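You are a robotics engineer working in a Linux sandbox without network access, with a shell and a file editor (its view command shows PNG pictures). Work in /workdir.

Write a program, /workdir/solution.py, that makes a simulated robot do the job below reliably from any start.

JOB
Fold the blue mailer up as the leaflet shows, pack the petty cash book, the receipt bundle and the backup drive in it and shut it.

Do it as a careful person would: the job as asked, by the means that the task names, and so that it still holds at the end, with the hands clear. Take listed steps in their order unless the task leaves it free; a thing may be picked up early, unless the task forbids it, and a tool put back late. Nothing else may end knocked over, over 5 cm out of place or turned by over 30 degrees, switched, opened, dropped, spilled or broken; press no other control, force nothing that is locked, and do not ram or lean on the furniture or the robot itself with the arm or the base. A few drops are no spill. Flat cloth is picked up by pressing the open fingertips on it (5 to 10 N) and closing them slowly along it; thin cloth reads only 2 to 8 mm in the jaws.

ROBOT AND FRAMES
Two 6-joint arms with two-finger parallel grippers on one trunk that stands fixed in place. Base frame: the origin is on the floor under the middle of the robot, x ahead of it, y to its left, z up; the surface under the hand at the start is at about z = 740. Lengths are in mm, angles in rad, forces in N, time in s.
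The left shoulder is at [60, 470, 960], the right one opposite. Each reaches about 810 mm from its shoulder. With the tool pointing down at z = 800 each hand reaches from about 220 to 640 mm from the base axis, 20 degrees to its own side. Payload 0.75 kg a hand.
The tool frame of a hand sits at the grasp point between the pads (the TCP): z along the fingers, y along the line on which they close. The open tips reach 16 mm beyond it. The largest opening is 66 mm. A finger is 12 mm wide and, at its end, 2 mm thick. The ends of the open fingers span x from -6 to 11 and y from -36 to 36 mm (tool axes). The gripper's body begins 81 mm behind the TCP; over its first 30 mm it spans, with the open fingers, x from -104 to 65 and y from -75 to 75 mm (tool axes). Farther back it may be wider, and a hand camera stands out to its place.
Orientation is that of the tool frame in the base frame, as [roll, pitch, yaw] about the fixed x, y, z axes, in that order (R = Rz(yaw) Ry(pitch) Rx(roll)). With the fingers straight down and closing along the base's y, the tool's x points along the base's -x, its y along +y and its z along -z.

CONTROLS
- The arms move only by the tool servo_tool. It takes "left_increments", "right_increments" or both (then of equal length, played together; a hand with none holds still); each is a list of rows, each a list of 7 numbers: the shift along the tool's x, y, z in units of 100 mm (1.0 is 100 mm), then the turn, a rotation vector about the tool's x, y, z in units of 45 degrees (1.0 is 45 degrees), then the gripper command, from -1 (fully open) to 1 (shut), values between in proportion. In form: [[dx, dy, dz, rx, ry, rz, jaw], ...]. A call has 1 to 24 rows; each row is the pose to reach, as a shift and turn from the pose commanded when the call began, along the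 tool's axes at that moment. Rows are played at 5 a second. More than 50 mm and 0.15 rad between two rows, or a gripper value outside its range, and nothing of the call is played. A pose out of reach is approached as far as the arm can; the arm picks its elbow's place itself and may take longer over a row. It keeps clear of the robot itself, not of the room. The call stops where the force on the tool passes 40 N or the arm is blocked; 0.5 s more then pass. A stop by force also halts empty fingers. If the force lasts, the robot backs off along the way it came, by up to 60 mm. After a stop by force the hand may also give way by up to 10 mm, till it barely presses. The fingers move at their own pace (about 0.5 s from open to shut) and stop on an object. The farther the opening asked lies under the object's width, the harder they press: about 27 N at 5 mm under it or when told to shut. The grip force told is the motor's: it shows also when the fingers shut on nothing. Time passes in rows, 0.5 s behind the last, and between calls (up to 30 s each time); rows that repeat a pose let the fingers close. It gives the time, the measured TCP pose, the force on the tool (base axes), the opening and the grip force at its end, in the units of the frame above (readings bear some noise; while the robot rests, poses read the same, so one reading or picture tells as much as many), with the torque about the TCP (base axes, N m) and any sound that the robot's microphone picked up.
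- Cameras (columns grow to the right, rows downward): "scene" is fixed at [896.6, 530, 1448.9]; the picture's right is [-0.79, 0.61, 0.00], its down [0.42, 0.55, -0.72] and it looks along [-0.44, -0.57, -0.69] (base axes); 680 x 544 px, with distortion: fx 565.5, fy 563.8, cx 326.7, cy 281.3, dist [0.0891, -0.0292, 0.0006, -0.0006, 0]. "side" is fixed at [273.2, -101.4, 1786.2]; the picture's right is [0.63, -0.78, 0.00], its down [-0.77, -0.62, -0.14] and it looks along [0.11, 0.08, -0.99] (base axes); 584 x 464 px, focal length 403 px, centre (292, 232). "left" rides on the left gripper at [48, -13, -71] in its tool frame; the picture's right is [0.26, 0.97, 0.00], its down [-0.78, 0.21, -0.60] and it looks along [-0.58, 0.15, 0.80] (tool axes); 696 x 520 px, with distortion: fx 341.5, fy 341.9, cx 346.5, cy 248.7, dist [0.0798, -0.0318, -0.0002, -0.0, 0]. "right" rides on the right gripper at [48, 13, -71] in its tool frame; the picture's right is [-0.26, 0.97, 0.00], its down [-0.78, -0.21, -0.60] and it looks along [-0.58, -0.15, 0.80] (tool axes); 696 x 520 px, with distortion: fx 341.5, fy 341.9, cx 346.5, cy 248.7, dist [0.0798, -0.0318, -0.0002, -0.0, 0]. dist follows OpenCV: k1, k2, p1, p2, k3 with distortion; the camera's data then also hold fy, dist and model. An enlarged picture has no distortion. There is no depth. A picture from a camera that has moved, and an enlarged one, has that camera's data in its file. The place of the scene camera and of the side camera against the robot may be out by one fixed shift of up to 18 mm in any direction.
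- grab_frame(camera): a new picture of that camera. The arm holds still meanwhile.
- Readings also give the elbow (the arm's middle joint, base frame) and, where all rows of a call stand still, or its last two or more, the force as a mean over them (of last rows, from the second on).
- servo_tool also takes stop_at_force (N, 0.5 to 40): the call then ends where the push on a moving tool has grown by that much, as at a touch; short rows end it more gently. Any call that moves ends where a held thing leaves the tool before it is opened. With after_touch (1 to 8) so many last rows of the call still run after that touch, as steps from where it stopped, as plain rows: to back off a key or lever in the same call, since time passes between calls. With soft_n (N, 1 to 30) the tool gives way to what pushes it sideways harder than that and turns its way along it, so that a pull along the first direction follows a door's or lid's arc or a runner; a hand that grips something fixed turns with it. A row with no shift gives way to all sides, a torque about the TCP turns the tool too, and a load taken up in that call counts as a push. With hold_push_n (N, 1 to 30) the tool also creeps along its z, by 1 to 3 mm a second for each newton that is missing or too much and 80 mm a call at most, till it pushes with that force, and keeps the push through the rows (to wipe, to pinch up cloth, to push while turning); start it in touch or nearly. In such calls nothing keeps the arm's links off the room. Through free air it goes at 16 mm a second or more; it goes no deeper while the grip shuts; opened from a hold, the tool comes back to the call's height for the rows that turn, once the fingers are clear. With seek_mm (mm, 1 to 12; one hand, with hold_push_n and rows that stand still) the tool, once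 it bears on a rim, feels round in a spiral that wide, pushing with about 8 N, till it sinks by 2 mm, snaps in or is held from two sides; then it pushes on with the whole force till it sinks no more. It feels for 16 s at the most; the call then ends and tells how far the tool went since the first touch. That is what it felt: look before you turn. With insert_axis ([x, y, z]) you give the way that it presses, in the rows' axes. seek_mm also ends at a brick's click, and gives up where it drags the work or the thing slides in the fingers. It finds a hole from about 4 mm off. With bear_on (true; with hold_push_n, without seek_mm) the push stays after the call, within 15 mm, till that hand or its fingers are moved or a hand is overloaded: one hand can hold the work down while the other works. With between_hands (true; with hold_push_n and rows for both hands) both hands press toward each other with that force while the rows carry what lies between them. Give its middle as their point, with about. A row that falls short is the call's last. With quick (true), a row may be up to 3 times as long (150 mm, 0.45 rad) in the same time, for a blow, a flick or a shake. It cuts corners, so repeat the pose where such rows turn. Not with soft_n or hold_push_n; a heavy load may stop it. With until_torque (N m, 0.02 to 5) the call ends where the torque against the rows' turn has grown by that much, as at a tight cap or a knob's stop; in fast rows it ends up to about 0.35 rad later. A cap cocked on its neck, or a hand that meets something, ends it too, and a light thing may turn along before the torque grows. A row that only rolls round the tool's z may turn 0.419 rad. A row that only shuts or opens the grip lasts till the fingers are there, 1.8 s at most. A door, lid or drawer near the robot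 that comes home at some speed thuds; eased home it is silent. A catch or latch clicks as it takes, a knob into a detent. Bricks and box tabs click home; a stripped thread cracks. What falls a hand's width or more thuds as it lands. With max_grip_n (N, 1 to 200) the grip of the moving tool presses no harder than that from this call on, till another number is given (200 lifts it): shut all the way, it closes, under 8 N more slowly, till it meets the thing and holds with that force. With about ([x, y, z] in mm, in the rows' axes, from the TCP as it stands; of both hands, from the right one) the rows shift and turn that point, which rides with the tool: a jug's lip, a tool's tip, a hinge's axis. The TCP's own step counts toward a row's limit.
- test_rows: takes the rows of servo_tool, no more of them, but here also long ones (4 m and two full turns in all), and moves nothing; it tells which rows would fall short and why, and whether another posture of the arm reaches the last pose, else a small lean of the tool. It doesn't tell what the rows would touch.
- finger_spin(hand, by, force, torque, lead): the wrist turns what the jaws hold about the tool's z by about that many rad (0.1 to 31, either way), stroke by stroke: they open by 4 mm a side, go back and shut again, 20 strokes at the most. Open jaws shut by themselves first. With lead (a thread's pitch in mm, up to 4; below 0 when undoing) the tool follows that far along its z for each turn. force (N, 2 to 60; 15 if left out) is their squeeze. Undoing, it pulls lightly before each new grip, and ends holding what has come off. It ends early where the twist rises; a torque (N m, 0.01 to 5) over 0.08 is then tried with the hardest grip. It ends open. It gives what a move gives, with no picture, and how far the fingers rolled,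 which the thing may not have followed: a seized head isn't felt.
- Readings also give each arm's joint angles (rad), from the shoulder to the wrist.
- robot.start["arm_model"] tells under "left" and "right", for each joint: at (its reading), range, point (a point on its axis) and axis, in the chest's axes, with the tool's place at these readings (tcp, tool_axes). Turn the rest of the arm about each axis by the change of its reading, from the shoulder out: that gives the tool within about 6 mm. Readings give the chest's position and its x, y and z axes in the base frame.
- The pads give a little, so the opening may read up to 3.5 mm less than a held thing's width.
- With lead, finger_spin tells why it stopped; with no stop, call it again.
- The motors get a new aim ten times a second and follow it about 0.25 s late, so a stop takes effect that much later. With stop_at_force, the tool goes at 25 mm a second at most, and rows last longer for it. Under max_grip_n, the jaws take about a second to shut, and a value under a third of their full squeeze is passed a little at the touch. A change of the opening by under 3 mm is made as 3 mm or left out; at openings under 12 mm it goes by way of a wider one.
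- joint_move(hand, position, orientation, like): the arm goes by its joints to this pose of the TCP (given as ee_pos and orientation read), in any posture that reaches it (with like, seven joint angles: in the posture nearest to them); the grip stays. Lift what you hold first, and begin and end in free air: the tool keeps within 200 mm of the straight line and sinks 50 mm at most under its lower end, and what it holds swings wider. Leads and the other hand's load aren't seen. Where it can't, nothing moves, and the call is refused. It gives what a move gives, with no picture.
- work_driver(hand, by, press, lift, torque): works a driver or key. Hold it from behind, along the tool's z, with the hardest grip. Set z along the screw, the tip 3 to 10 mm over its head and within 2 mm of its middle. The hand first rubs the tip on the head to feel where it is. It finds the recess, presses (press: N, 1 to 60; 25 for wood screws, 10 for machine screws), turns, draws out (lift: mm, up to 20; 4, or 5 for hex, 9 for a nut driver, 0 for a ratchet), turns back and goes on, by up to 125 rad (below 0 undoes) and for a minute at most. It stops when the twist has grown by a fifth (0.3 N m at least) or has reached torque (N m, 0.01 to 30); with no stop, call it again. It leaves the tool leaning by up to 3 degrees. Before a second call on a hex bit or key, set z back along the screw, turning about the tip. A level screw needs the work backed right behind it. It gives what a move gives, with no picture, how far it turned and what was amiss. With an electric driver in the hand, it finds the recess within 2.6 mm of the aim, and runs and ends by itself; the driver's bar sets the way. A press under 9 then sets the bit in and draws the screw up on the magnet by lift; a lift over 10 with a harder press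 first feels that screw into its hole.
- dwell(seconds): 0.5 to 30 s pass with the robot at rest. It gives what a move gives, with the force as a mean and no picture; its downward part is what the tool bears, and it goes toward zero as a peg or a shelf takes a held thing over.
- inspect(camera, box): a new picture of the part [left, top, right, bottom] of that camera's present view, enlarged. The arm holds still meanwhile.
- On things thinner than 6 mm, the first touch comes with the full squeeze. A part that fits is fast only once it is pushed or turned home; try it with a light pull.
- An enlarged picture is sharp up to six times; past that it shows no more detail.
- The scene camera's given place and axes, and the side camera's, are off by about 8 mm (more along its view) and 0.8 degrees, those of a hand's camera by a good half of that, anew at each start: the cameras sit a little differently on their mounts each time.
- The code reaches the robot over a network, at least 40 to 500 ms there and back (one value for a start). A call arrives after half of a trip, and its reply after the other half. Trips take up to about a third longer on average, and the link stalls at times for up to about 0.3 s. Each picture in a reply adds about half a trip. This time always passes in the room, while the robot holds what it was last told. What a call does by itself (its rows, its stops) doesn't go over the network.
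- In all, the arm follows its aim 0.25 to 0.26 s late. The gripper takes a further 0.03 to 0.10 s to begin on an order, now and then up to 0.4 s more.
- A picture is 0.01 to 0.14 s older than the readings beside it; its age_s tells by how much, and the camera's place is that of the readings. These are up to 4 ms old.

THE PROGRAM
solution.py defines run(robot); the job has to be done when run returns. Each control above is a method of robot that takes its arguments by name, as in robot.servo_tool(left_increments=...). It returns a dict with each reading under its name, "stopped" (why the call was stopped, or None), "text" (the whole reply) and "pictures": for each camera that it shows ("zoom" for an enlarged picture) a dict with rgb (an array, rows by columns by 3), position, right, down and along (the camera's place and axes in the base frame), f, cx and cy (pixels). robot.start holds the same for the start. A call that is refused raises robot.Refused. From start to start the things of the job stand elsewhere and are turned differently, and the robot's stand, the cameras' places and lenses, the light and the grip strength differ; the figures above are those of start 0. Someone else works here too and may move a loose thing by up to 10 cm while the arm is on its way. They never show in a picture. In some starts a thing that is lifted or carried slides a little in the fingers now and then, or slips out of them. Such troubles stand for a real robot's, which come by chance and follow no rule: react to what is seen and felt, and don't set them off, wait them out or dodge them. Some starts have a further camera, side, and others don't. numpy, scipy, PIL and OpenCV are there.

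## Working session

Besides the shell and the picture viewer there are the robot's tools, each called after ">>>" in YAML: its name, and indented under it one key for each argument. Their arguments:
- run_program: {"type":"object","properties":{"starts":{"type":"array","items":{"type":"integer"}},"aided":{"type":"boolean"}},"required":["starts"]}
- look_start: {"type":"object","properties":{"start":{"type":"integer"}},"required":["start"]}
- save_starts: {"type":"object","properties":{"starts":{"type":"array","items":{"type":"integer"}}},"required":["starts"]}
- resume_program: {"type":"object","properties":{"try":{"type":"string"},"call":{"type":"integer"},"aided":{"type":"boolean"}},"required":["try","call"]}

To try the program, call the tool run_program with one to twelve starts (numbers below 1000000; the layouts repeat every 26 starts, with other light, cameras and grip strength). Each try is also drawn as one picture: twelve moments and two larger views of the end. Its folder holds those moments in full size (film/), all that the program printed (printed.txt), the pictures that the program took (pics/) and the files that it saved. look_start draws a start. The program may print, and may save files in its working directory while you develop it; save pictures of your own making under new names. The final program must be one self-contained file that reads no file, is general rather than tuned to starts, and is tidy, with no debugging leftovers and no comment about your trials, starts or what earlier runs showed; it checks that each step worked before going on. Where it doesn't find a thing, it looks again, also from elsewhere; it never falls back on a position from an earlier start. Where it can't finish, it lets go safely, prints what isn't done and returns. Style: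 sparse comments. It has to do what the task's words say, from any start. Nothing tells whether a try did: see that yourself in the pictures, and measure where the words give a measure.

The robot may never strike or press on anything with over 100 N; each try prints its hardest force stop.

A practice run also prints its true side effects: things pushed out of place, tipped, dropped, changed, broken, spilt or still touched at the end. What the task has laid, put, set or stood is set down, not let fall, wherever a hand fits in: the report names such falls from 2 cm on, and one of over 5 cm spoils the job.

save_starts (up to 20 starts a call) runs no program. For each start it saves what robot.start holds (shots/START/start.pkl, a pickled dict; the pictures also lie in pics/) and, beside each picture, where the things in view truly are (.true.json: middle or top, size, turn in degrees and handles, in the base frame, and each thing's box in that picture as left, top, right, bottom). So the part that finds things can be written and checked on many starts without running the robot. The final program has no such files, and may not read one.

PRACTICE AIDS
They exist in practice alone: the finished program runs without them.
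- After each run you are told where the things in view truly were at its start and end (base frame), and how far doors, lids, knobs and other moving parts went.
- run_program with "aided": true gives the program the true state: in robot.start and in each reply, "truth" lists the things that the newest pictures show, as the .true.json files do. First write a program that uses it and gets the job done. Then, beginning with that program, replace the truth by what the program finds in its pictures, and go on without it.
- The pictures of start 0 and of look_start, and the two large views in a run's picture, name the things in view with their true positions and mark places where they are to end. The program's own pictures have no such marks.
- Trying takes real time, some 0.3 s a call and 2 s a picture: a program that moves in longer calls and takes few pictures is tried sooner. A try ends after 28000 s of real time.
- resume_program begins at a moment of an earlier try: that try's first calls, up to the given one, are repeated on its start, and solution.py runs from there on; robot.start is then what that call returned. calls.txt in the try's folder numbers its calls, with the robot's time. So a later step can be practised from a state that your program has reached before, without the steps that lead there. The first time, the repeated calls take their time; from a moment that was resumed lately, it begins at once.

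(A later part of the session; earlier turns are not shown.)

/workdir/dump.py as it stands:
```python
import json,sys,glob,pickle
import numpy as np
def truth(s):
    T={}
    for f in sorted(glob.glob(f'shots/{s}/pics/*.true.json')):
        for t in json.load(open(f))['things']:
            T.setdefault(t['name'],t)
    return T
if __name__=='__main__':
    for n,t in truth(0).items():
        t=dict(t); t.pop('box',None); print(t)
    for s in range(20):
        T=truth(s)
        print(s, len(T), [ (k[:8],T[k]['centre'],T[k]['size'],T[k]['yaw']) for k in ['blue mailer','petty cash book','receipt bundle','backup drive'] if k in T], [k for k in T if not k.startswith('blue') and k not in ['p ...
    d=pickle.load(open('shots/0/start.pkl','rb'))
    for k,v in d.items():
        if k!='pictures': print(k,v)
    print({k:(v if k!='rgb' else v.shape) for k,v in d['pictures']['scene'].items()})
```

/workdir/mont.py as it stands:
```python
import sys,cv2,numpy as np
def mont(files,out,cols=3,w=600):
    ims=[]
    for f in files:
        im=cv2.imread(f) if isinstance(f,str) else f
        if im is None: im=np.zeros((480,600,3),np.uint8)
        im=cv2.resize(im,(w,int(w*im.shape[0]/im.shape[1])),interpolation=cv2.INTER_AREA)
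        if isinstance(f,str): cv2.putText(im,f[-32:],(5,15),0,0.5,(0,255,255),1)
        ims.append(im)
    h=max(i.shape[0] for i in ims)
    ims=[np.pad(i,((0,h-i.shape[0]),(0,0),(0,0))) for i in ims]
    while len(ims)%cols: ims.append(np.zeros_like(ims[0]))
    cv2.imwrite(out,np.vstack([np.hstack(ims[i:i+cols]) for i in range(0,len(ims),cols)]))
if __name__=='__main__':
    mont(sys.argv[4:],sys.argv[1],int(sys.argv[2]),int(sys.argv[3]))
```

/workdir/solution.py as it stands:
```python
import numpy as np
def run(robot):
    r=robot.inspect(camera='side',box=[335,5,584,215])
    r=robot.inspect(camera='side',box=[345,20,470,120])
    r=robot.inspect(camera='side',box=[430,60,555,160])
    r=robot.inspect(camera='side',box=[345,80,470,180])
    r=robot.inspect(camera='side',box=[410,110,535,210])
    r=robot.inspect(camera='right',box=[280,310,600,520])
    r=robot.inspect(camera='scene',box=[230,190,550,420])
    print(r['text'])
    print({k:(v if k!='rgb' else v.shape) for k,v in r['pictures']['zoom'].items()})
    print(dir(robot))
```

View /workdir/tmp/a.png

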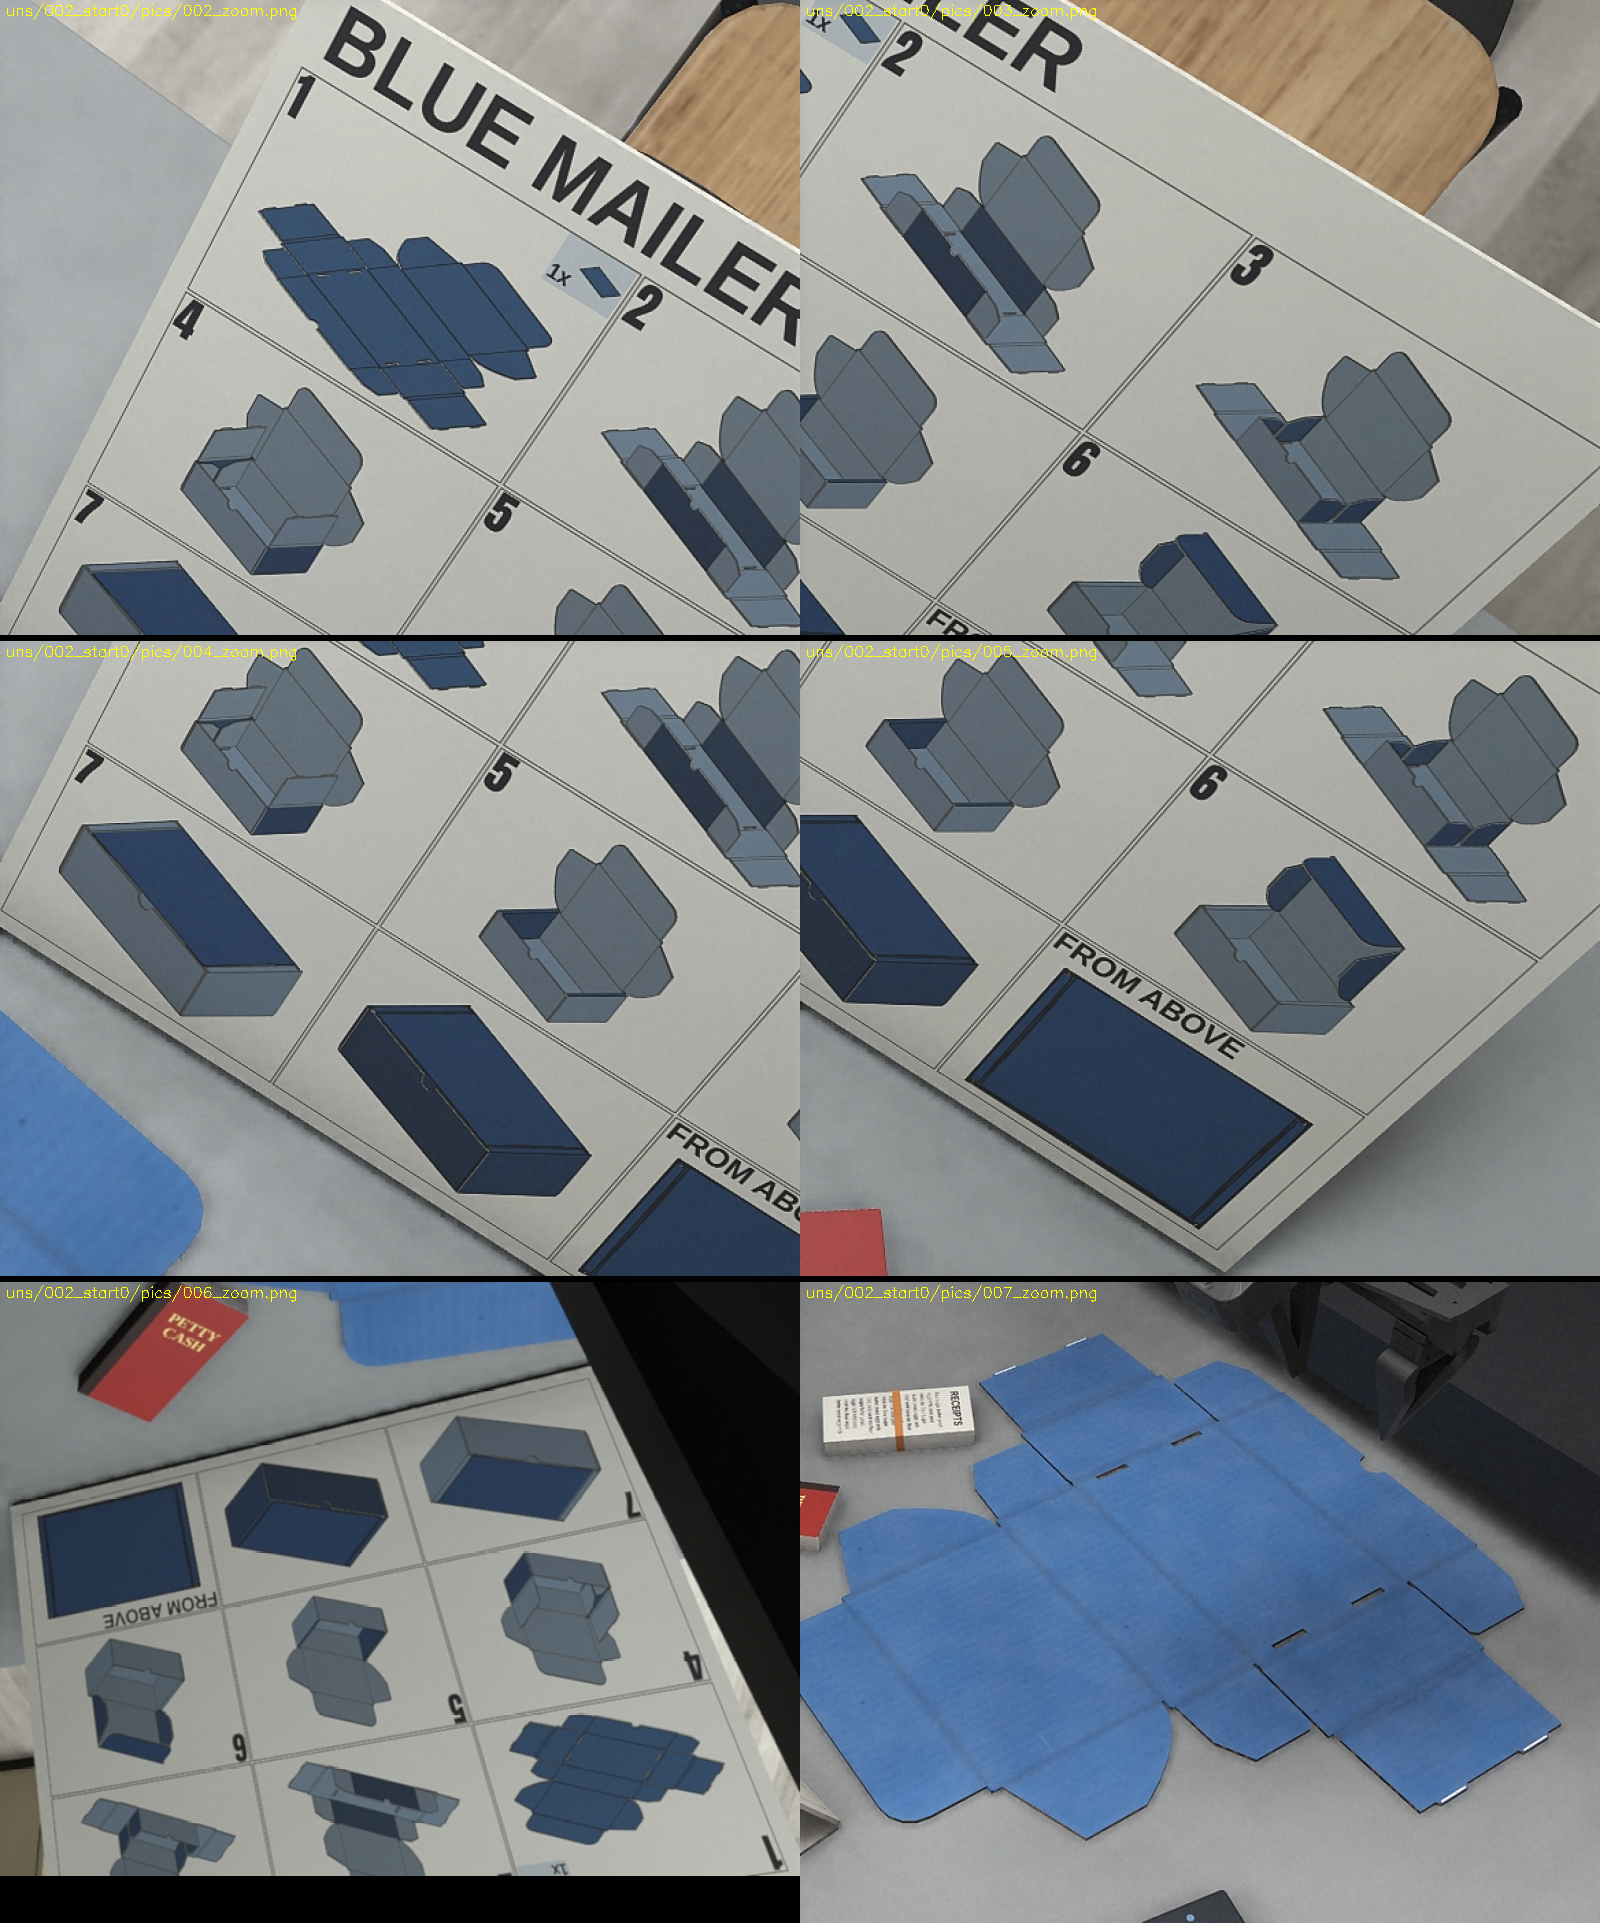

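```bash
cd /workdir
cat > lib0.py <<'E'
import numpy as np, pickle, time
from scipy.spatial.transform import Rotation as Rot
def rpy(r): return Rot.from_euler('xyz',r).as_matrix()
def rv(v): return Rot.from_rotvec(v).as_matrix()
def logR(R): return Rot.from_matrix(R).as_rotvec()
DOWN=np.diag([-1.,1,-1])
def Rz(a): return rv([0,0,np.radians(a)])
def Ry(a): return rv([0,np.radians(a),0])
def Rx(a): return rv([np.radians(a),0,0])
LOG=[]
class Bot:
    def __init__(s,robot):
        s.r=robot; s.last=robot.start
        s.cmd={h:[np.array(s.last[h+'_ee_pos'],float),rpy(s.last[h+'_orientation']),-1.] for h in('left','right')}
    def call(s,name,**k):
        r=getattr(s.r,name)(**k)
        if 'left_ee_pos' in r: s.last=r
        LOG.append((name,k,{a:b for a,b in r.items() if a!='pictures'},{h:[np.copy(x) for x in c] for h,c in s.cmd.items()},{c:{a:b for a,b in p.items() if a!='rgb'} for c,p in r.get('pictures',{}).items()}))
        return r
    def save(s): pickle.dump(LOG,open('log.pkl','wb'))
    def pose(s,h): return np.array(s.last[h+'_ee_pos'],float),rpy(s.last[h+'_orientation'])
    def play(s,paths,**k):
        n=max(len(p) for p in paths.values())
        for i in range(0,n,24):
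            a={}
            for h,p in paths.items():
                p=list(p)+[p[-1]]*(n-len(p))
                p0,R0,_=s.cmd[h]
                a[h+'_increments']=[[*map(float,R0.T@(q-p0)/100),*map(float,logR(R0.T@R)/(np.pi/4)),float(j)] for q,R,j in p[i:i+24]]
                s.cmd[h]=list(p[i:i+24][-1])
            r=s.call('servo_tool',**a,**k)
            if r['stopped']: print('STOP',r['stopped']); break
        return r
    def line(s,a,b,step=30,ang=0.13):
        w=logR(a[1].T@b[1]); n=int(max(1,np.ceil(np.linalg.norm(b[0]-a[0])/step),np.ceil(np.linalg.norm(w)/ang)))
        return [(a[0]+(b[0]-a[0])*t,a[1]@rv(w*t),b[2]) for t in np.arange(1,n+1)/n]
    def go(s,h,p,R=None,j=None,step=30,**k):
        c=s.cmd[h]
        return s.play({h:s.line(c,(np.array(p,float),c[1] if R is None else R,c[2] if j is None else j),step)},**k)
    def show(s,h):
        p,R=s.pose(h); c=s.cmd[h]
        print(h,'t',s.last['time'],'cmd',c[0].round(1),'meas-cmd',(p-c[0]).round(1),'rot',np.degrees(logR(R@c[1].T)).round(1),'F',s.last[h+'_force'],'w',s.last[h+'_gripper_width'])
E
cat > e1.py <<'E'
def run(robot):
    B=Bot(robot)
    r=B.go('right',[330,-330,1050],DOWN); print(r['text']); print(list(r.keys()), list(r['pictures']))
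    B.go('left',[330,330,1050],DOWN)
    B.call('inspect',camera='side',box=[170,110,400,330])
    B.call('inspect',camera='side',box=[170,140,290,240])
    B.call('inspect',camera='side',box=[265,115,385,215])
    B.call('inspect',camera='side',box=[180,200,300,300])
    B.call('inspect',camera='side',box=[250,230,370,330])
    B.call('inspect',camera='side',box=[280,170,400,270])
    r=B.call('grab_frame',camera='side'); print(r['text'], list(r.keys()))
    B.call('grab_frame',camera='scene')
    for p,R in [([330,30,1050],DOWN),([330,30,1050],Ry(30)@DOWN),([330,30,900],Ry(30)@DOWN),([330,30,900],DOWN),([330,30,800],DOWN),([330,30,800],Rz(-45)@DOWN),([330,30,800],Rz(-90)@DOWN),([330,30,800],Rz(-180)@DOWN)]:
        B.go('left',p,R); B.show('left'); B.call('grab_frame',camera='left')
    B.call('grab_frame',camera='scene')
    B.save()
E
cat lib0.py e1.py > solution.py
```

```text
(no output)
```

>>> run_program:
  starts: [0]
  aided: true

```text
start 0: the program ran to its end; ended at 32 s after 27 calls; force stops 0; side effects: none; picture: runs/003_start0/film.png
truly, at the start (base frame, mm): blue mailer middle [327.0, 29.0, 741.0], turned -94.0 degrees; petty cash book middle [589.0, -198.0, 748.0], turned 42.0 degrees; blue mailer inside top [331.0, 28.0, 743.0], turned -94.0 degrees; receipt bundle middle [451.0, -220.0, 748.0], turned 59.0 degrees; backup drive middle [578.0, 288.0, 748.0], turned -13.0 degrees; blue mailer left back ear middle [437.0, 156.0, 741.0], turned to 0.0 degrees (shut 90.0, open 0.0); blue mailer left outer wall middle [338.0, 171.0, 741.0], turned to 0.0 degrees (shut 90.0, open 0.0); blue mailer left wall top middle [341.0, 209.0, 741.0], turned to 0.0 degrees (shut 90.0, open 0.0); blue mailer left inner wall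 middle [344.0, 246.0, 741.0], turned to 0.0 degrees (shut 90.0, open 0.0); blue mailer back wall middle [428.0, 21.0, 741.0], turned to -0.0 degrees (shut 90.0, open 0.0); blue mailer left lid wing middle [537.0, 136.0, 741.0], turned to 0.0 degrees (shut 90.0, open 0.0); blue mailer left front ear middle [238.0, 171.0, 741.0], turned to -0.0 degrees (shut 90.0, open 0.0); blue mailer lid middle [527.0, 14.0, 741.0], turned to 0.0 degrees (shut 90.0, open 0.0); blue mailer front wall middle [227.0, 36.0, 741.0], turned to 0.0 degrees (shut 90.0, open 0.0); blue mailer right front ear middle [218.0, -98.0, 741.0], turned to -0.0 degrees (shut 90.0, open 0.0); blue mailer right outer wall middle [317.0, -114.0, 741.0], turned to 0.0 degrees (shut 90.0, open 0.0)
truly, at the end (base frame, mm): blue mailer middle [327.0, 29.0, 741.0], turned -94.0 degrees; petty cash book middle [589.0, -198.0, 748.0], turned 42.0 degrees; blue mailer inside top [331.0, 28.0, 743.0], turned -94.0 degrees; receipt bundle middle [451.0, -220.0, 748.0], turned 59.0 degrees; backup drive middle [578.0, 288.0, 748.0], turned -13.0 degrees; blue mailer back wall middle [428.0, 21.0, 741.0], turned to -0.0 degrees (shut 90.0, open 0.0); blue mailer lid middle [527.0, 14.0, 741.0], turned to 0.0 degrees (shut 90.0, open 0.0); blue mailer left back ear middle [437.0, 156.0, 741.0], turned to 0.0 degrees (shut 90.0, open 0.0); blue mailer right back ear middle [417.0, -113.0, 741.0], turned to 0.0 degrees (shut 90.0, open 0.0); blue mailer left outer wall middle [338.0, 171.0, 741.0], turned to 0.0 degrees (shut 90.0, open 0.0); blue mailer left lid wing middle [537.0, 136.0, 741.0], turned to 0.0 degrees (shut 90.0, open 0.0); blue mailer right lid wing middle [519.0, -109.0, 741.0], turned to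 0.0 degrees (shut 90.0, open 0.0); blue mailer right outer wall middle [317.0, -114.0, 741.0], turned to 0.0 degrees (shut 90.0, open 0.0); blue mailer left wall top middle [341.0, 209.0, 741.0], turned to 0.0 degrees (shut 90.0, open 0.0); blue mailer front wall middle [227.0, 36.0, 741.0], turned to 0.0 degrees (shut 90.0, open 0.0); blue mailer tuck flap middle [623.0, 6.0, 741.0], turned to -0.0 degrees (shut 90.0, open 0.0)
truly, parts that move: blue mailer left back ear turns from 90 (shut) to 0 (open) degrees: 0 at the start, 0 to 0 on the way, 0 at the end; blue mailer left outer wall turns from 90 (shut) to 0 (open) degrees: 0 at the start, 0 to 0 on the way, 0 at the end; blue mailer left wall top turns from 90 (shut) to 0 (open) degrees: 0 at the start, 0 to 0 on the way, 0 at the end; blue mailer left inner wall turns from 90 (shut) to 0 (open) degrees: 0 at the start, 0 to 0 on the way, 0 at the end; blue mailer back wall turns from 90 (shut) to 0 (open) degrees: -0 at the start, -0 to -0 on the way, -0 at the end; blue mailer left lid wing turns from 90 (shut) to 0 (open) degrees: 0 at the start, 0 to 0 on the way, 0 at the end; blue mailer left front ear turns from 90 (shut) to 0 (open) degrees: -0 at the start, -0 to -0 on the way, -0 at the end; blue mailer lid turns from 90 (shut) to 0 (open) degrees: 0 at the start, 0 to 0 on the way, 0 at the end
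time: 2.4
left_ee_pos: [391.7, 146.9, 977.7]
left_orientation: [3.131, -0.009, 3.14]
left_force: [1.9, -1.6, 2.3]
left_moment: [0.06, 0.11, 0.0]
left_gripper_width: 66.0
left_finger_force: 0.1
left_joint angles: [0.773, 0.386, 0.0, 1.312, 0.0, 1.457, 0.77]
left_elbow: [180.1, 353.0, 1216.0]
right_ee_pos: [330.7, -327.0, 1047.9]
right_orientation: [-3.14, -0.014, 3.14]
right_force: [5.2, 3.8, 2.4]
right_moment: [-0.1, 0.15, 0.0]
right_gripper_width: 66.0
right_finger_force: 0.0
right_joint angles: [0.482, -0.164, 0.0, 1.796, 0.005, 1.525, 0.483]
right_elbow: [68.1, -466.0, 1266.0]
right joints allow a turn about the tool's z of: [2.443, -3.491]
chest position: [0.0, -0.1, 960.0]
chest axes: [[1.0, 0.0, 0.0], [0.0, 1.0, 0.0], [0.0, 0.0, 1.0]]
['stopped', 'text', 'time', 'left_ee_pos', 'left_orientation', 'left_force', 'left_moment', 'left_gripper_width', 'left_finger_force', 'left_joint angles', 'left_elbow', 'right_ee_pos', 'right_orientation', 'right_force', 'right_moment', 'right_gripper_width', 'right_finger_force', 'right_joint angles', 'right_elbow', "right joints allow a turn about the tool's z of", 'chest position', 'chest axes', 'truth', 'pictures'] []
taken ['stopped', 'text', 'taken', 'truth', 'pictures']
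left t 11.7 cmd [ 330.   30. 1050.] meas-cmd [-0.4  4.2  4.7] rot [-0.1 -0.5  0. ] F [-6.7, 10.9, -5.4] w 66.0
left t 13.7 cmd [ 330.   30. 1050.] meas-cmd [-2.1  2.2  4.2] rot [ -0.3 -20.5  -0.2] F [-3.5, 4.6, -1.0] w 66.0
left t 16.1 cmd [330.  30. 900.] meas-cmd [48.9 -1.6 17.8] rot [ -0.7 -20.2   0.2] F [-0.6, -0.3, 1.5] w 66.0
left t 18.5 cmd [330.  30. 900.] meas-cmd [50.4  2.2 -7.2] rot [  1.2 -18.7   0. ] F [5.7, -10.0, -1.2] w 66.0
left t 20.8 cmd [330.  30. 800.] meas-cmd [81.5  2.7 19. ] rot [ -0.1 -19.7  -0.1] F [-5.5, 7.4, 1.4] w 66.0
left t 23.6 cmd [330.  30. 800.] meas-cmd [82.8  1.4 18.8] rot [ -0.4 -19.9   0. ] F [-5.7, 7.9, 1.9] w 66.0
left t 26.3 cmd [330.  30. 800.] meas-cmd [83.9  1.4 18.6] rot [ -0.2 -20.    0.3] F [-2.6, 2.7, 0.9] w 66.0
left t 30.3 cmd [330.  30. 800.] meas-cmd [83.8  0.9 18.1] rot [ -0.3 -19.9   0.2] F [-2.5, 2.9, 1.2] w 66.0
```

```bash
cd /workdir; ls runs/003_start0 runs/003_start0/pics | tr '\n' ' '; python3 -c "
import pickle
L=pickle.load(open('runs/003_start0/log.pkl','rb'))
for i in (12,13,14): print(L[i][0],L[i][2]['text'],L[i][2]['stopped'])
print(L[-1][2]['truth'][:3] if isinstance(L[-1][2]['truth'],list) else L[-1][2]['truth'])
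T={}
for l in L:
    t=l[2].get('truth')
    if t:
        for x in (t if isinstance(t,list) else t['things']): T[x['name']]=x
    print(l[0],len(t),end='; ')
for k,v in T.items():
    if 'right' in k or 'tuck' in k: print(v)
"
```

```text
runs/003_start0: calls.txt film film.png log.pkl pics printed.txt solution.py  runs/003_start0/pics: 000_left.json 000_left.png 000_right.json 000_right.png 000_scene.json 000_scene.png 000_side.json 000_side.png 003_zoom.json 003_zoom.png 005_zoom.json 005_zoom.png 006_zoom.json 006_zoom.png 007_zoom.json 007_zoom.png 008_zoom.json 008_zoom.png 009_zoom.json 009_zoom.png 010_side.json 010_side.png 011_scene.json 011_scene.png 013_left.json 013_left.png 016_left.json 016_left.png 018_left.json 018_left.png 020_left.json 020_left.png 023_left.json 023_left.png 025_left.json 025_left.png 028_left.json 028_left.png 031_left.json 031_left.png 032_scene.json 032_scene.png servo_tool time: 13.7
left_ee_pos: [327.9, 32.2, 1054.2]
left_orientation: [-3.138, -0.166, 3.136]
left_force: [-3.5, 4.6, -1.0]
left_moment: [-0.15, -0.14, 0.03]
left_gripper_width: 66.0
left_finger_force: 0.1
left_joint angles: [0.969, 0.841, 0.0, 0.262, 0.162, 2.128, 1.042]
left_elbow: [209.0, 253.0, 1116.0]
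left hand out of reach, approached as far as the arm can: row 3 (row 3: joint 5 at its end (1 is at the shoulder); short by 2.0 mm and 0.14 rad)
right_ee_pos: [330.0, -328.9, 1047.4]
right_orientation: [3.142, -0.014, 3.136]
right_force: [3.5, 2.3, 1.1]
right_moment: [-0.1, 0.06, -0.02]
right_gripper_width: 66.0
right_finger_force: 0.0
right_joint angles: [0.476, -0.171, 0.0, 1.803, 0.007, 1.522, 0.48]
right_elbow: [67.0, -466.0, 1266.2]
left joints allow a turn about the tool's z of: [4.014, -1.92]
chest position: [0.0, -0.1, 960.0]
chest axes: [[1.0, 0.0, 0.0], [0.0, 1.0, 0.0], [0.0, 0.0, 1.0]] None
grab_frame taken None
servo_tool time: 16.1
left_ee_pos: [378.9, 28.4, 917.8]
left_orientation: [-3.129, -0.171, 3.14]
left_force: [-0.6, -0.3, 1.5]
left_moment: [0.11, 0.16, -0.01]
left_gripper_width: 66.0
left_finger_force: 0.1
left_joint angles: [0.894, 0.843, 0.0, 0.73, 0.141, 1.669, 0.901]
left_elbow: [224.8, 264.1, 1115.0]
right_ee_pos: [329.9, -329.0, 1047.5]
right_orientation: [3.142, -0.014, 3.136]
right_force: [3.5, 1.8, 0.9]
right_moment: [-0.06, 0.06, -0.03]
right_gripper_width: 66.0
right_finger_force: 0.0
right_joint angles: [0.476, -0.171, 0.0, 1.805, 0.007, 1.522, 0.48]
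right_elbow: [67.1, -467.0, 1265.8]
left joints allow a turn about the tool's z of: [3.84, -2.094]
chest position: [0.0, -0.1, 960.0]
chest axes: [[1.0, 0.0, 0.0], [0.0, 1.0, 0.0], [0.0, 0.0, 1.0]] None
[{'name': 'blue mailer', 'centre': [327.0, 29.0, 741.0], 'size': [216.0, 133.0, 3.0], 'yaw': -94.0, 'tilt': 0, 'foot_top_z': [740.0, 743.0]}, {'name': 'petty cash book', 'centre': [589.0, -198.0, 748.0], 'size': [56.0, 112.0, 15.0], 'yaw': 42.0, 'tilt': 0, 'foot_top_z': [740.0, 755.0]}, {'name': 'blue mailer inside', 'top': [331.0, 28.0, 743.0], 'size': [172.0, 106.0], 'yaw': -94.0}]
servo_tool 16; servo_tool 16; inspect 16; inspect 16; inspect 16; inspect 16; inspect 16; inspect 16; grab_frame 16; grab_frame 16; servo_tool 16; grab_frame 16; servo_tool 16; grab_frame 16; servo_tool 16; grab_frame 16; servo_tool 16; grab_frame 16; servo_tool 16; grab_frame 16; servo_tool 16; grab_frame 16; servo_tool 16; grab_frame 16; servo_tool 16; grab_frame 16; grab_frame 16; {'name': 'blue mailer right inner wall', 'centre': [311.0, -189.0, 741.0], 'handles': [[309.0, -215.0, 741.0]], 'moves': 'turns', 'axis': [-1.0, 0.08, 0.0], 'pivot': [313.0, -155.0, 741.0], 'now': 0.0, 'shut_open': [90.0, 0.0]}
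{'name': 'blue mailer right wall top', 'centre': [314.0, -152.0, 741.0], 'moves': 'turns', 'axis': [-1.0, 0.08, 0.0], 'pivot': [314.0, -148.0, 741.0], 'now': 0.0, 'shut_open': [90.0, 0.0]}
{'name': 'blue mailer right outer wall', 'centre': [317.0, -114.0, 741.0], 'moves': 'turns', 'axis': [-1.0, 0.08, 0.0], 'pivot': [319.0, -79.0, 741.0], 'now': 0.0, 'shut_open': [90.0, 0.0]}
{'name': 'blue mailer right back ear', 'centre': [417.0, -113.0, 741.0], 'handles': [[411.0, -137.0, 741.0]], 'moves': 'turns', 'axis': [-1.0, 0.08, 0.0], 'pivot': [421.0, -84.0, 741.0], 'now': 0.0, 'shut_open': [90.0, 0.0]}
{'name': 'blue mailer right front ear', 'centre': [218.0, -98.0, 741.0], 'handles': [[220.0, -123.0, 741.0]], 'moves': 'turns', 'axis': [-1.0, 0.08, 0.0], 'pivot': [218.0, -68.0, 741.0], 'now': -0.0, 'shut_open': [90.0, 0.0]}
{'name': 'blue mailer right lid wing', 'centre': [519.0, -109.0, 741.0], 'handles': [[531.0, -136.0, 741.0]], 'moves': 'turns', 'axis': [-1.0, 0.08, 0.0], 'pivot': [518.0, -83.0, 741.0], 'now': 0.0, 'shut_open': [90.0, 0.0]}
{'name': 'blue mailer tuck flap', 'centre': [623.0, 6.0, 741.0], 'handles': [[646.0, 5.0, 741.0]], 'moves': 'turns', 'axis': [-0.08, -1.0, 0.0], 'pivot': [592.0, 9.0, 741.0], 'now': -0.0, 'shut_open': [90.0, 0.0]}
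```

View /workdir/runs/003_start0/film.png

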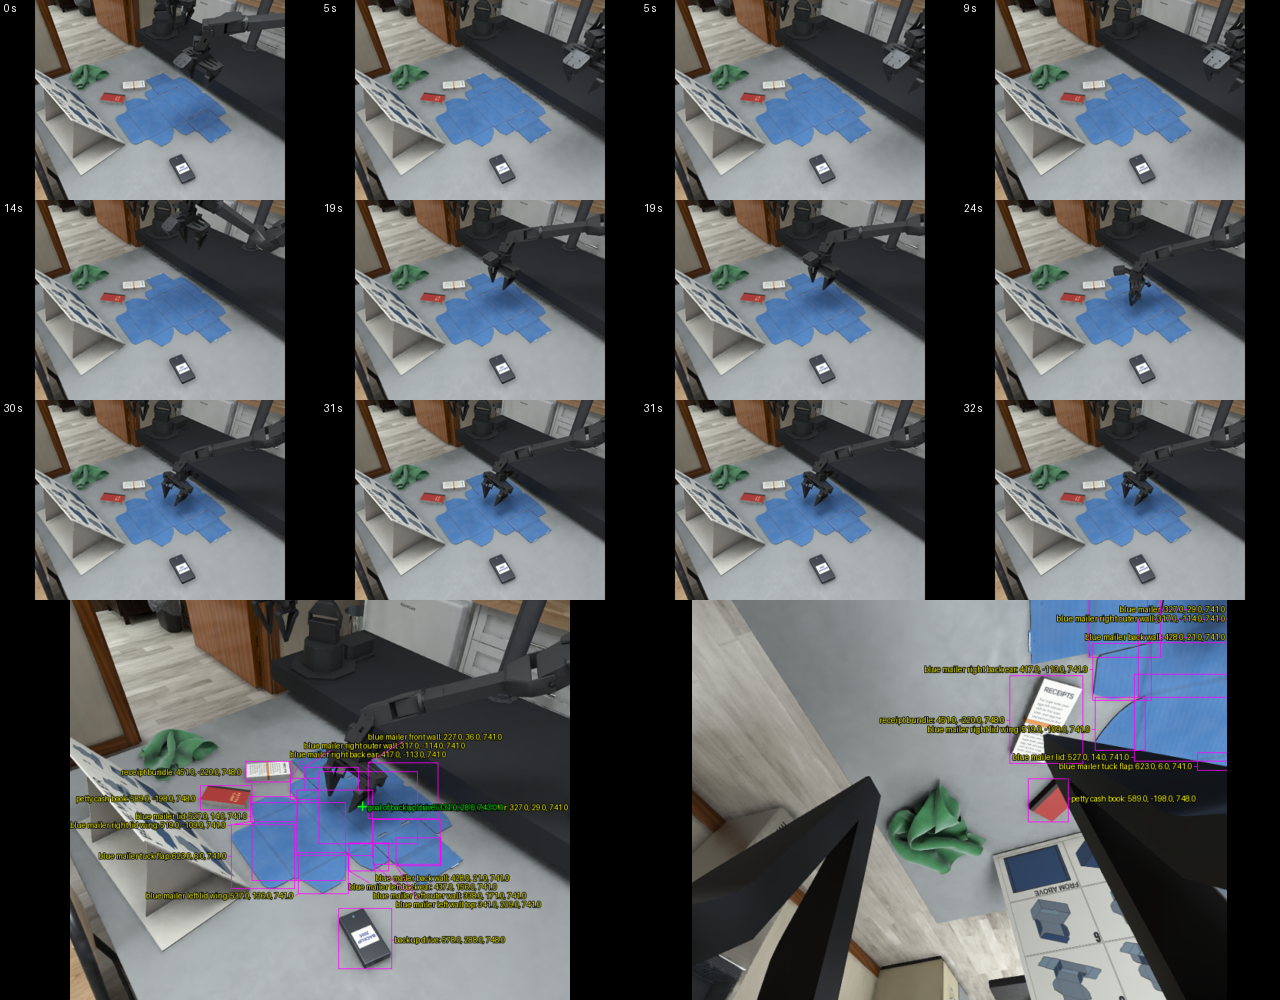

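```bash
cd /workdir; cat > vis0.py <<'E'
import json,cv2,numpy as np
def load(f):
    c=json.load(open(f.replace('.png','.json'))); c['bgr']=cv2.imread(f); c['rgb']=c['bgr'][...,::-1]
    return c
def proj(c,P):
    R=np.array([c['right'],c['down'],c['along']],float); q=(np.asarray(P,float)-c['position'])@R.T
    x,y=q[...,0]/q[...,2],q[...,1]/q[...,2]
    if c.get('dist') is not None:
        k1,k2,p1,p2,k3=c['dist']; r2=x*x+y*y; d=1+k1*r2+k2*r2*r2+k3*r2**3
        x,y=x*d+2*p1*x*y+p2*(r2+2*x*x), y*d+p1*(r2+2*y*y)+2*p2*x*y
    return np.stack([c['f']*x+c['cx'],c.get('fy',c['f'])*y+c['cy']],-1)
def rect(c,o,yaw,u,v,s,z=743):
    U,V=np.meshgrid(np.arange(u[1],u[0],-1/s),np.arange(v[1],v[0],-1/s),indexing='ij')
    a=np.radians(yaw); P=np.stack([o[0]+U*np.cos(a)-V*np.sin(a),o[1]+U*np.sin(a)+V*np.cos(a),U*0+z],-1)
    m=proj(c,P).astype(np.float32)
    return cv2.remap(c['bgr'],m[...,0],m[...,1],cv2.INTER_CUBIC)
E
python3 - <<'E'
from vis0 import *
c=load('runs/003_start0/pics/003_zoom.png')
im=rect(c,(327.3,28.8),-4.35,(-220,360),(-290,290),2.4)
cv2.imwrite('tmp/a.png',im)
E
```

```text
(no output)
```

View /workdir/tmp/a.png

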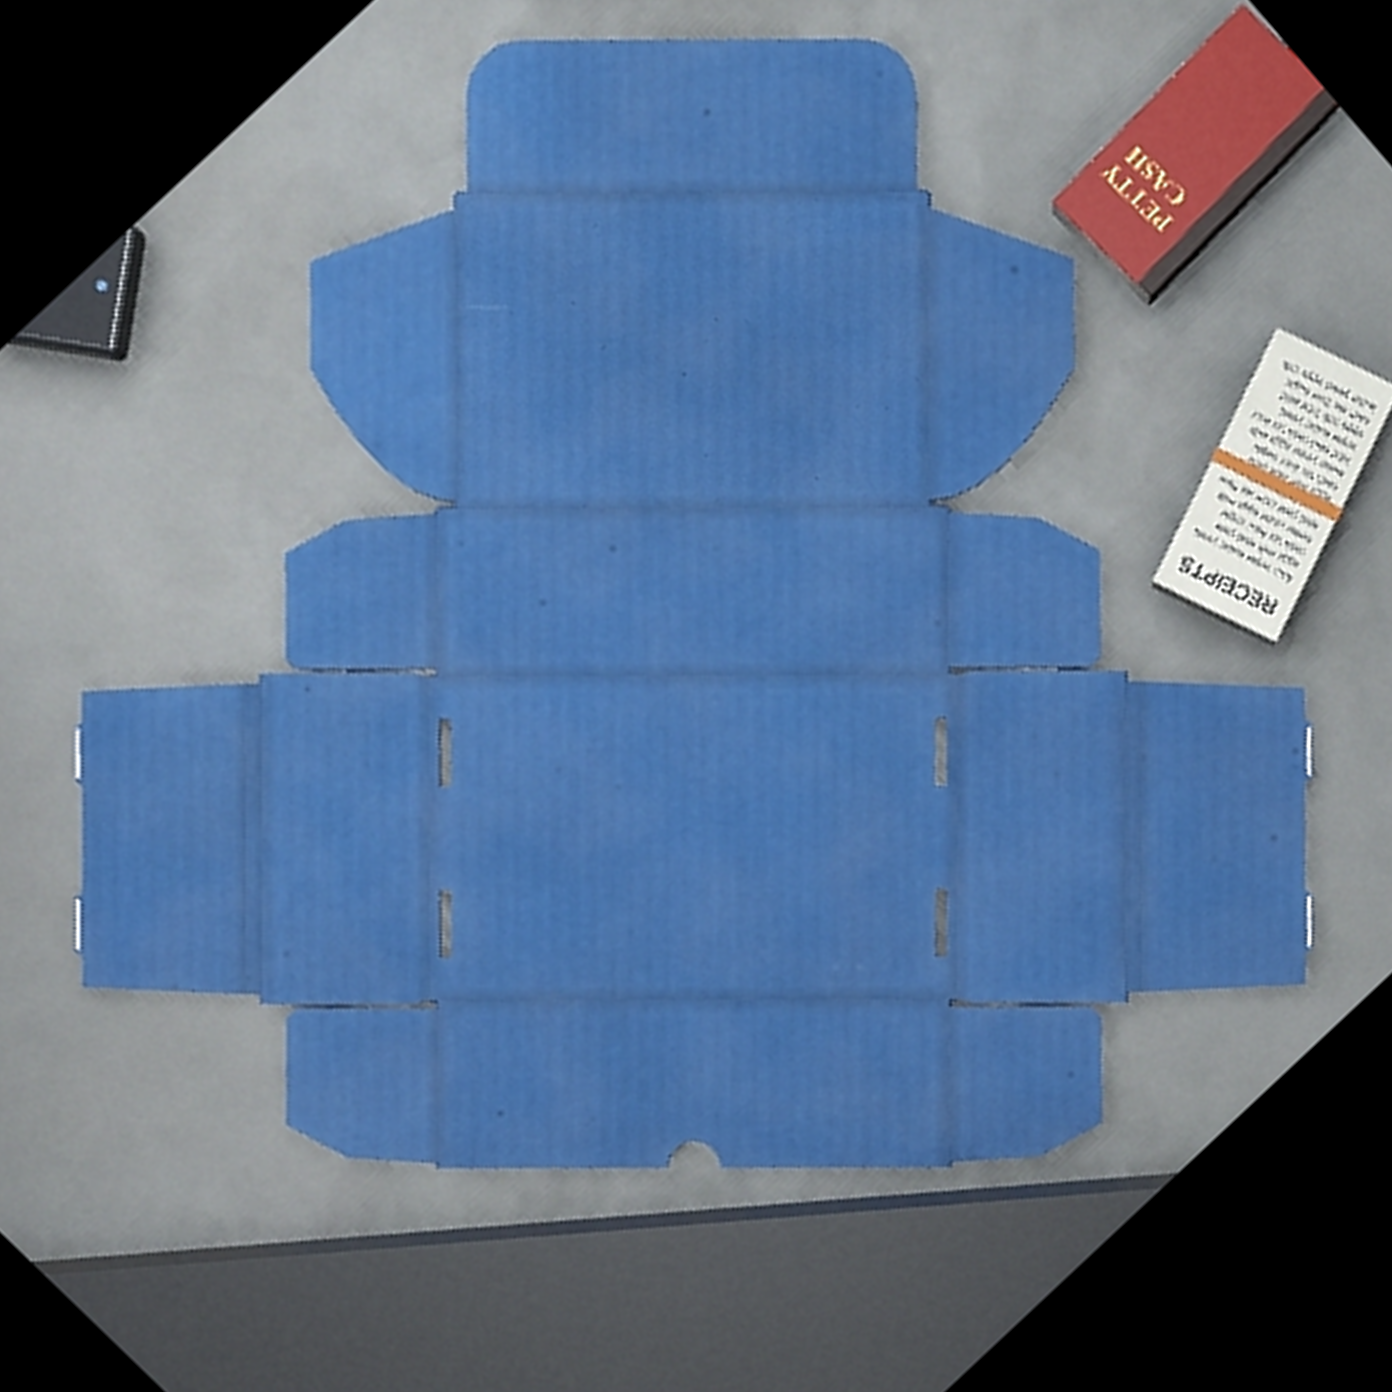

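```bash
cd /workdir; python3 mont.py tmp/a.png 3 640 runs/003_start0/pics/0{13,20,23,25,28,31}_left.png
```

```text
(no output)
```

View /workdir/tmp/a.png

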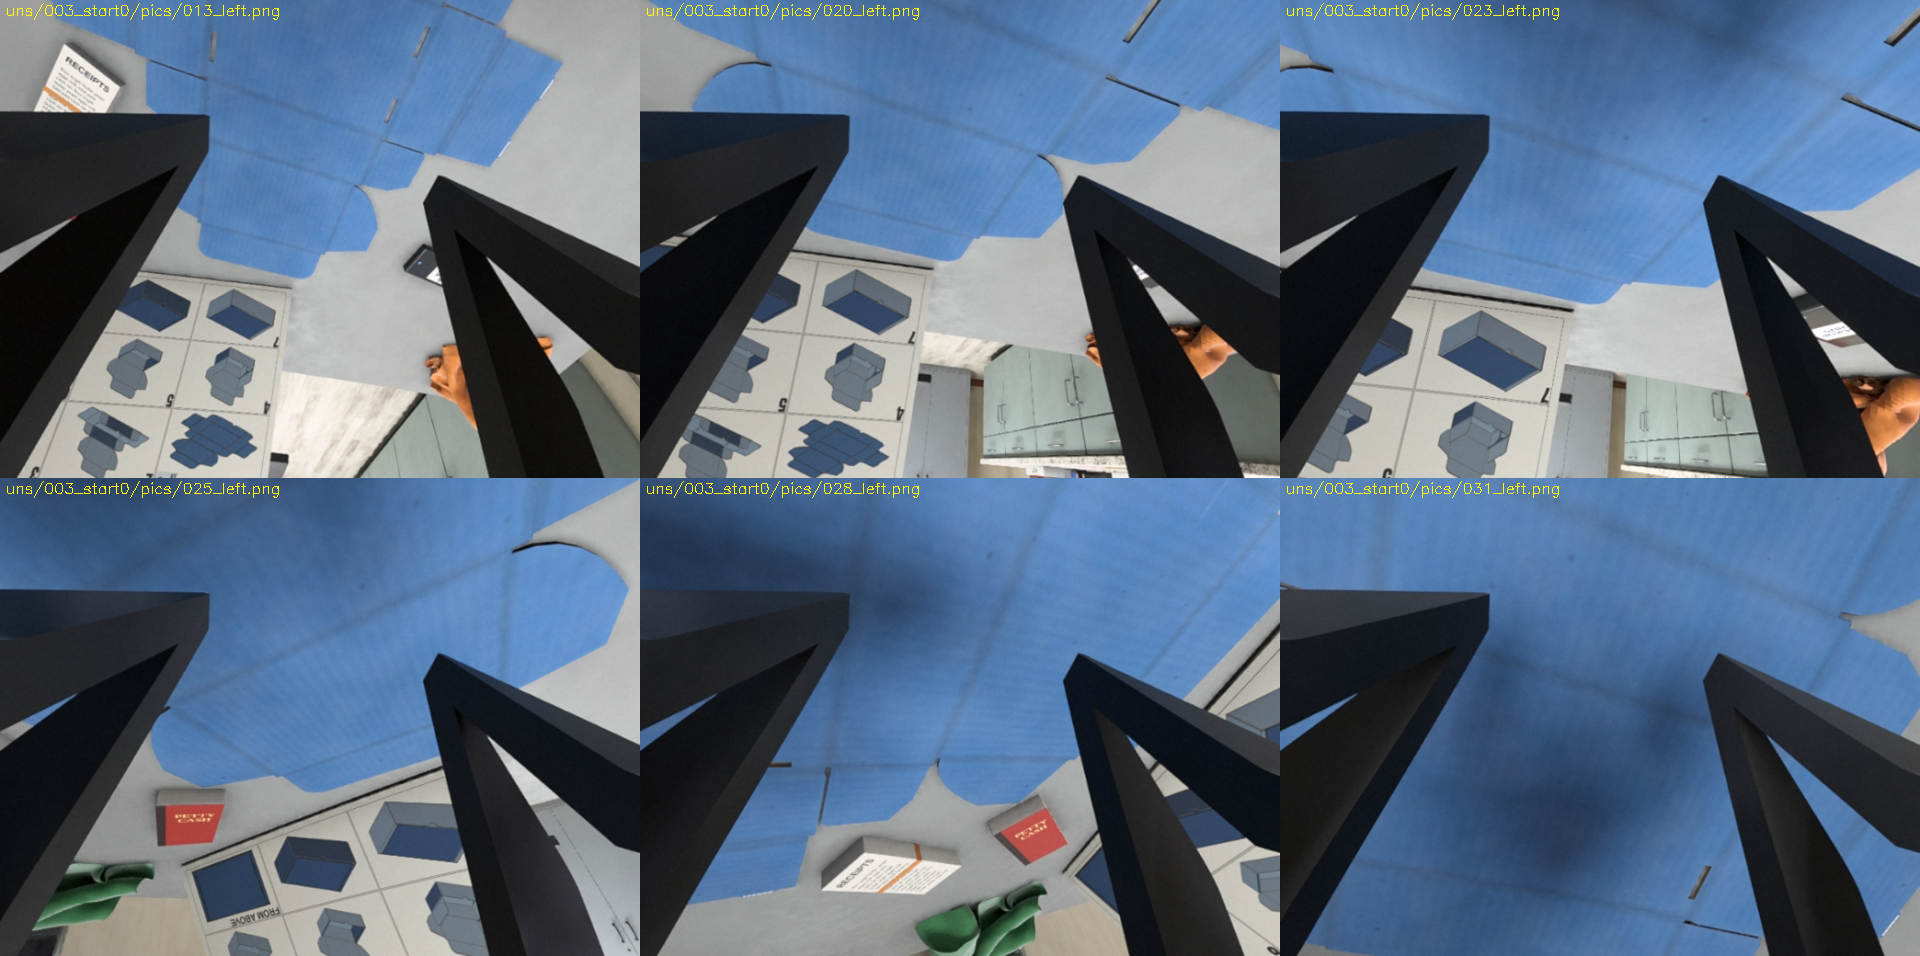

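```bash
cd /workdir; cat > geo.py <<'E'
import json,glob,numpy as np
from dump import truth
def pts(T):
    o={}
    for n,t in T.items():
        if not n.startswith('blue') or 'inside' in n: continue
        for k in('centre','pivot'):
            if k in t: o[n[12:]+':'+k]=np.array(t[k][:2])
        if 'handles' in t: o[n[12:]+':h']=np.array(t['handles'][0][:2])
    return o
def R2(a): return np.array([[np.cos(a),-np.sin(a)],[np.sin(a),np.cos(a)]])
S=[pts(truth(s)) for s in range(20)]
poses=[(S[s][':centre'],np.radians(truth(s)['blue mailer']['yaw']+90)) for s in range(20)]
for it in range(5):
    M={}
    for p,(c,a) in zip(S,poses):
        for k,v in p.items(): M.setdefault(k,[]).append(R2(-a)@(v-c))
    N={k:len(v) for k,v in M.items()}
    M={k:np.mean(v,0) for k,v in M.items()}
    c0=M[':centre']; a0=np.arctan2(*(M['lid:centre']-M['front wall:centre'])[::-1])
    M={k:R2(-a0)@(v-c0) for k,v in M.items()}
    poses=[]
    for p in S:
        A=np.array([M[k] for k in p]);B=np.array(list(p.values()))
        H=(A-A.mean(0)).T@(B-B.mean(0)); a=np.arctan2(H[0,1]-H[1,0],H[0,0]+H[1,1])
        poses.append((B.mean(0)-R2(a)@A.mean(0),a))
for k in sorted(M): print(k,M[k].round(1),N[k])
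json.dump({s:[*c,np.degrees(a)] for s,(c,a) in enumerate(poses)},open('poses.json','w'))
json.dump({k:list(v) for k,v in M.items()},open('locals.json','w'))
for s,(c,a) in enumerate(poses):
    T=truth(s)
    print(s,c.round(1),round(np.degrees(a),2),[(R2(-a)@(np.array(T[k]['centre'][:2])-c)).round().tolist() for k in['petty cash book','receipt bundle','backup drive']], 'side' in ''.join(glob.glob(f'shots/{s}/pics/*')), T['blue mailer']['foot_top_z'])
E
python3 geo.py
```

```text
:centre [0. 0.] 20
back wall:centre [101.2  -0. ] 20
back wall:pivot [66.5 -0.1] 20
front wall:centre [-100.8   -0.2] 13
front wall:pivot [-66.5  -0.2] 13
left back ear:centre [ 99.8 134.9] 19
left back ear:h [ 95.7 159.2] 19
left back ear:pivot [101.9 104.8] 19
left front ear:centre [-99.8 134.9] 13
left front ear:h [-95.5 159.3] 13
left front ear:pivot [-101.6  104.8] 13
left inner wall:centre [1.000e-01 2.181e+02] 10
left inner wall:h [  0.  244.2] 10
left inner wall:pivot [  0. 184.] 10
left lid wing:centre [201.5 122.9] 11
left lid wing:h [215.4 148.7] 11
left lid wing:pivot [198.9  96.9] 11
left outer wall:centre [-1.000e-01  1.429e+02] 20
left outer wall:pivot [1.000e-01 1.082e+02] 20
left wall top:centre [  0.  180.8] 20
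left wall top:pivot [  0.  177.2] 20
lid:centre [ 2.003e+02 -2.000e-01] 9
lid:pivot [135.3  -0.2] 9
right back ear:centre [  99.7 -135.1] 18
right back ear:h [  95.6 -159.5] 18
right back ear:pivot [ 101.8 -105.1] 18
right front ear:centre [ -99.6 -135. ] 12
right front ear:h [ -95.7 -159.5] 12
right front ear:pivot [-101.7 -105. ] 12
right inner wall:centre [  -0.  -218.2] 16
right inner wall:h [-2.000e-01 -2.445e+02] 16
right inner wall:pivot [-1.000e-01 -1.843e+02] 16
right lid wing:centre [ 201.5 -123.2] 5
right lid wing:h [ 215.3 -149.1] 5
right lid wing:pivot [198.6 -97.1] 5
right outer wall:centre [ 1.000e-01 -1.431e+02] 18
right outer wall:pivot [-1.000e-01 -1.084e+02] 18
right wall top:centre [  -0.  -180.9] 15
right wall top:pivot [  -0.  -177.4] 15
tuck flap:centre [296.3   0.4] 1
tuck flap:h [319.6  -0.4] 1
tuck flap:pivot [265.5  -0.4] 1
0 [327.3  28.9] -4.3 [[278.0, -207.0], [142.0, -239.0], [231.0, 277.0]] True [740.0, 743.0]
1 [331.9  81.3] 19.47 [[204.0, -254.0], [69.0, -340.0], [429.0, 82.0]] True [740.0, 743.0]
2 [263.8  54.1] 21.22 [[209.0, -391.0], [-10.0, -407.0], [401.0, 14.0]] True [740.0, 743.0]
3 [311.6 -55.4] 32.57 [[154.0, -340.0], [-49.0, -308.0], [414.0, 49.0]] True [740.0, 743.0]
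4 [276.7  47.2] -21.99 [[435.0, -121.0], [300.0, -243.0], [173.0, 284.0]] True [740.0, 743.0]
5 [323.5 103.6] 5.26 [[262.0, -273.0], [69.0, -389.0], [335.0, 121.0]] True [740.0, 743.0]
6 [260.1  48.9] -9.4 [[353.0, -202.0], [251.0, -359.0], [320.0, 226.0]] True [740.0, 743.0]
7 [286.3  46.2] 3.83 [[326.0, -235.0], [77.0, -318.0], [327.0, 215.0]] True [740.0, 743.0]
8 [298.9 -70.7] 30.63 [[173.0, -350.0], [21.0, -326.0], [412.0, 91.0]] True [740.0, 743.0]
9 [287. -29.] 15.24 [[263.0, -314.0], [101.0, -352.0], [443.0, 166.0]] True [740.0, 743.0]
10 [285.8 -62.3] -21.93 [[423.0, -86.0], [223.0, -272.0], [231.0, 337.0]] True [740.0, 743.0]
11 [298.5 -13.7] 10.76 [[284.0, -288.0], [144.0, -309.0], [374.0, 173.0]] True [740.0, 743.0]
12 [280.6  15.7] -13.21 [[403.0, -155.0], [208.0, -297.0], [323.0, 305.0]] True [740.0, 743.0]
13 [ 284.2 -116. ] 28.42 [[139.0, -295.0], [-26.0, -357.0], [432.0, 96.0]] True [740.0, 743.0]
14 [278.1  -8.2] 17.82 [[205.0, -313.0], [49.0, -371.0], [434.0, 115.0]] True [740.0, 743.0]
15 [335.5  10.7] -2.13 [[365.0, -170.0], [193.0, -298.0], [376.0, 283.0]] True [740.0, 743.0]
16 [309.6 -77.9] 15.58 [[277.0, -308.0], [70.0, -398.0], [417.0, 135.0]] True [740.0, 743.0]
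17 [295.3  21.9] 27.47 [[138.0, -312.0], [-75.0, -368.0], [396.0, 77.0]] True [740.0, 743.0]
18 [312.6  88.7] 8.87 [[266.0, -307.0], [116.0, -359.0], [366.0, 148.0]] True [740.0, 743.0]
19 [315.4 145.1] 13.01 [[202.0, -300.0], [22.0, -410.0], [353.0, 134.0]] True [740.0, 743.0]
```

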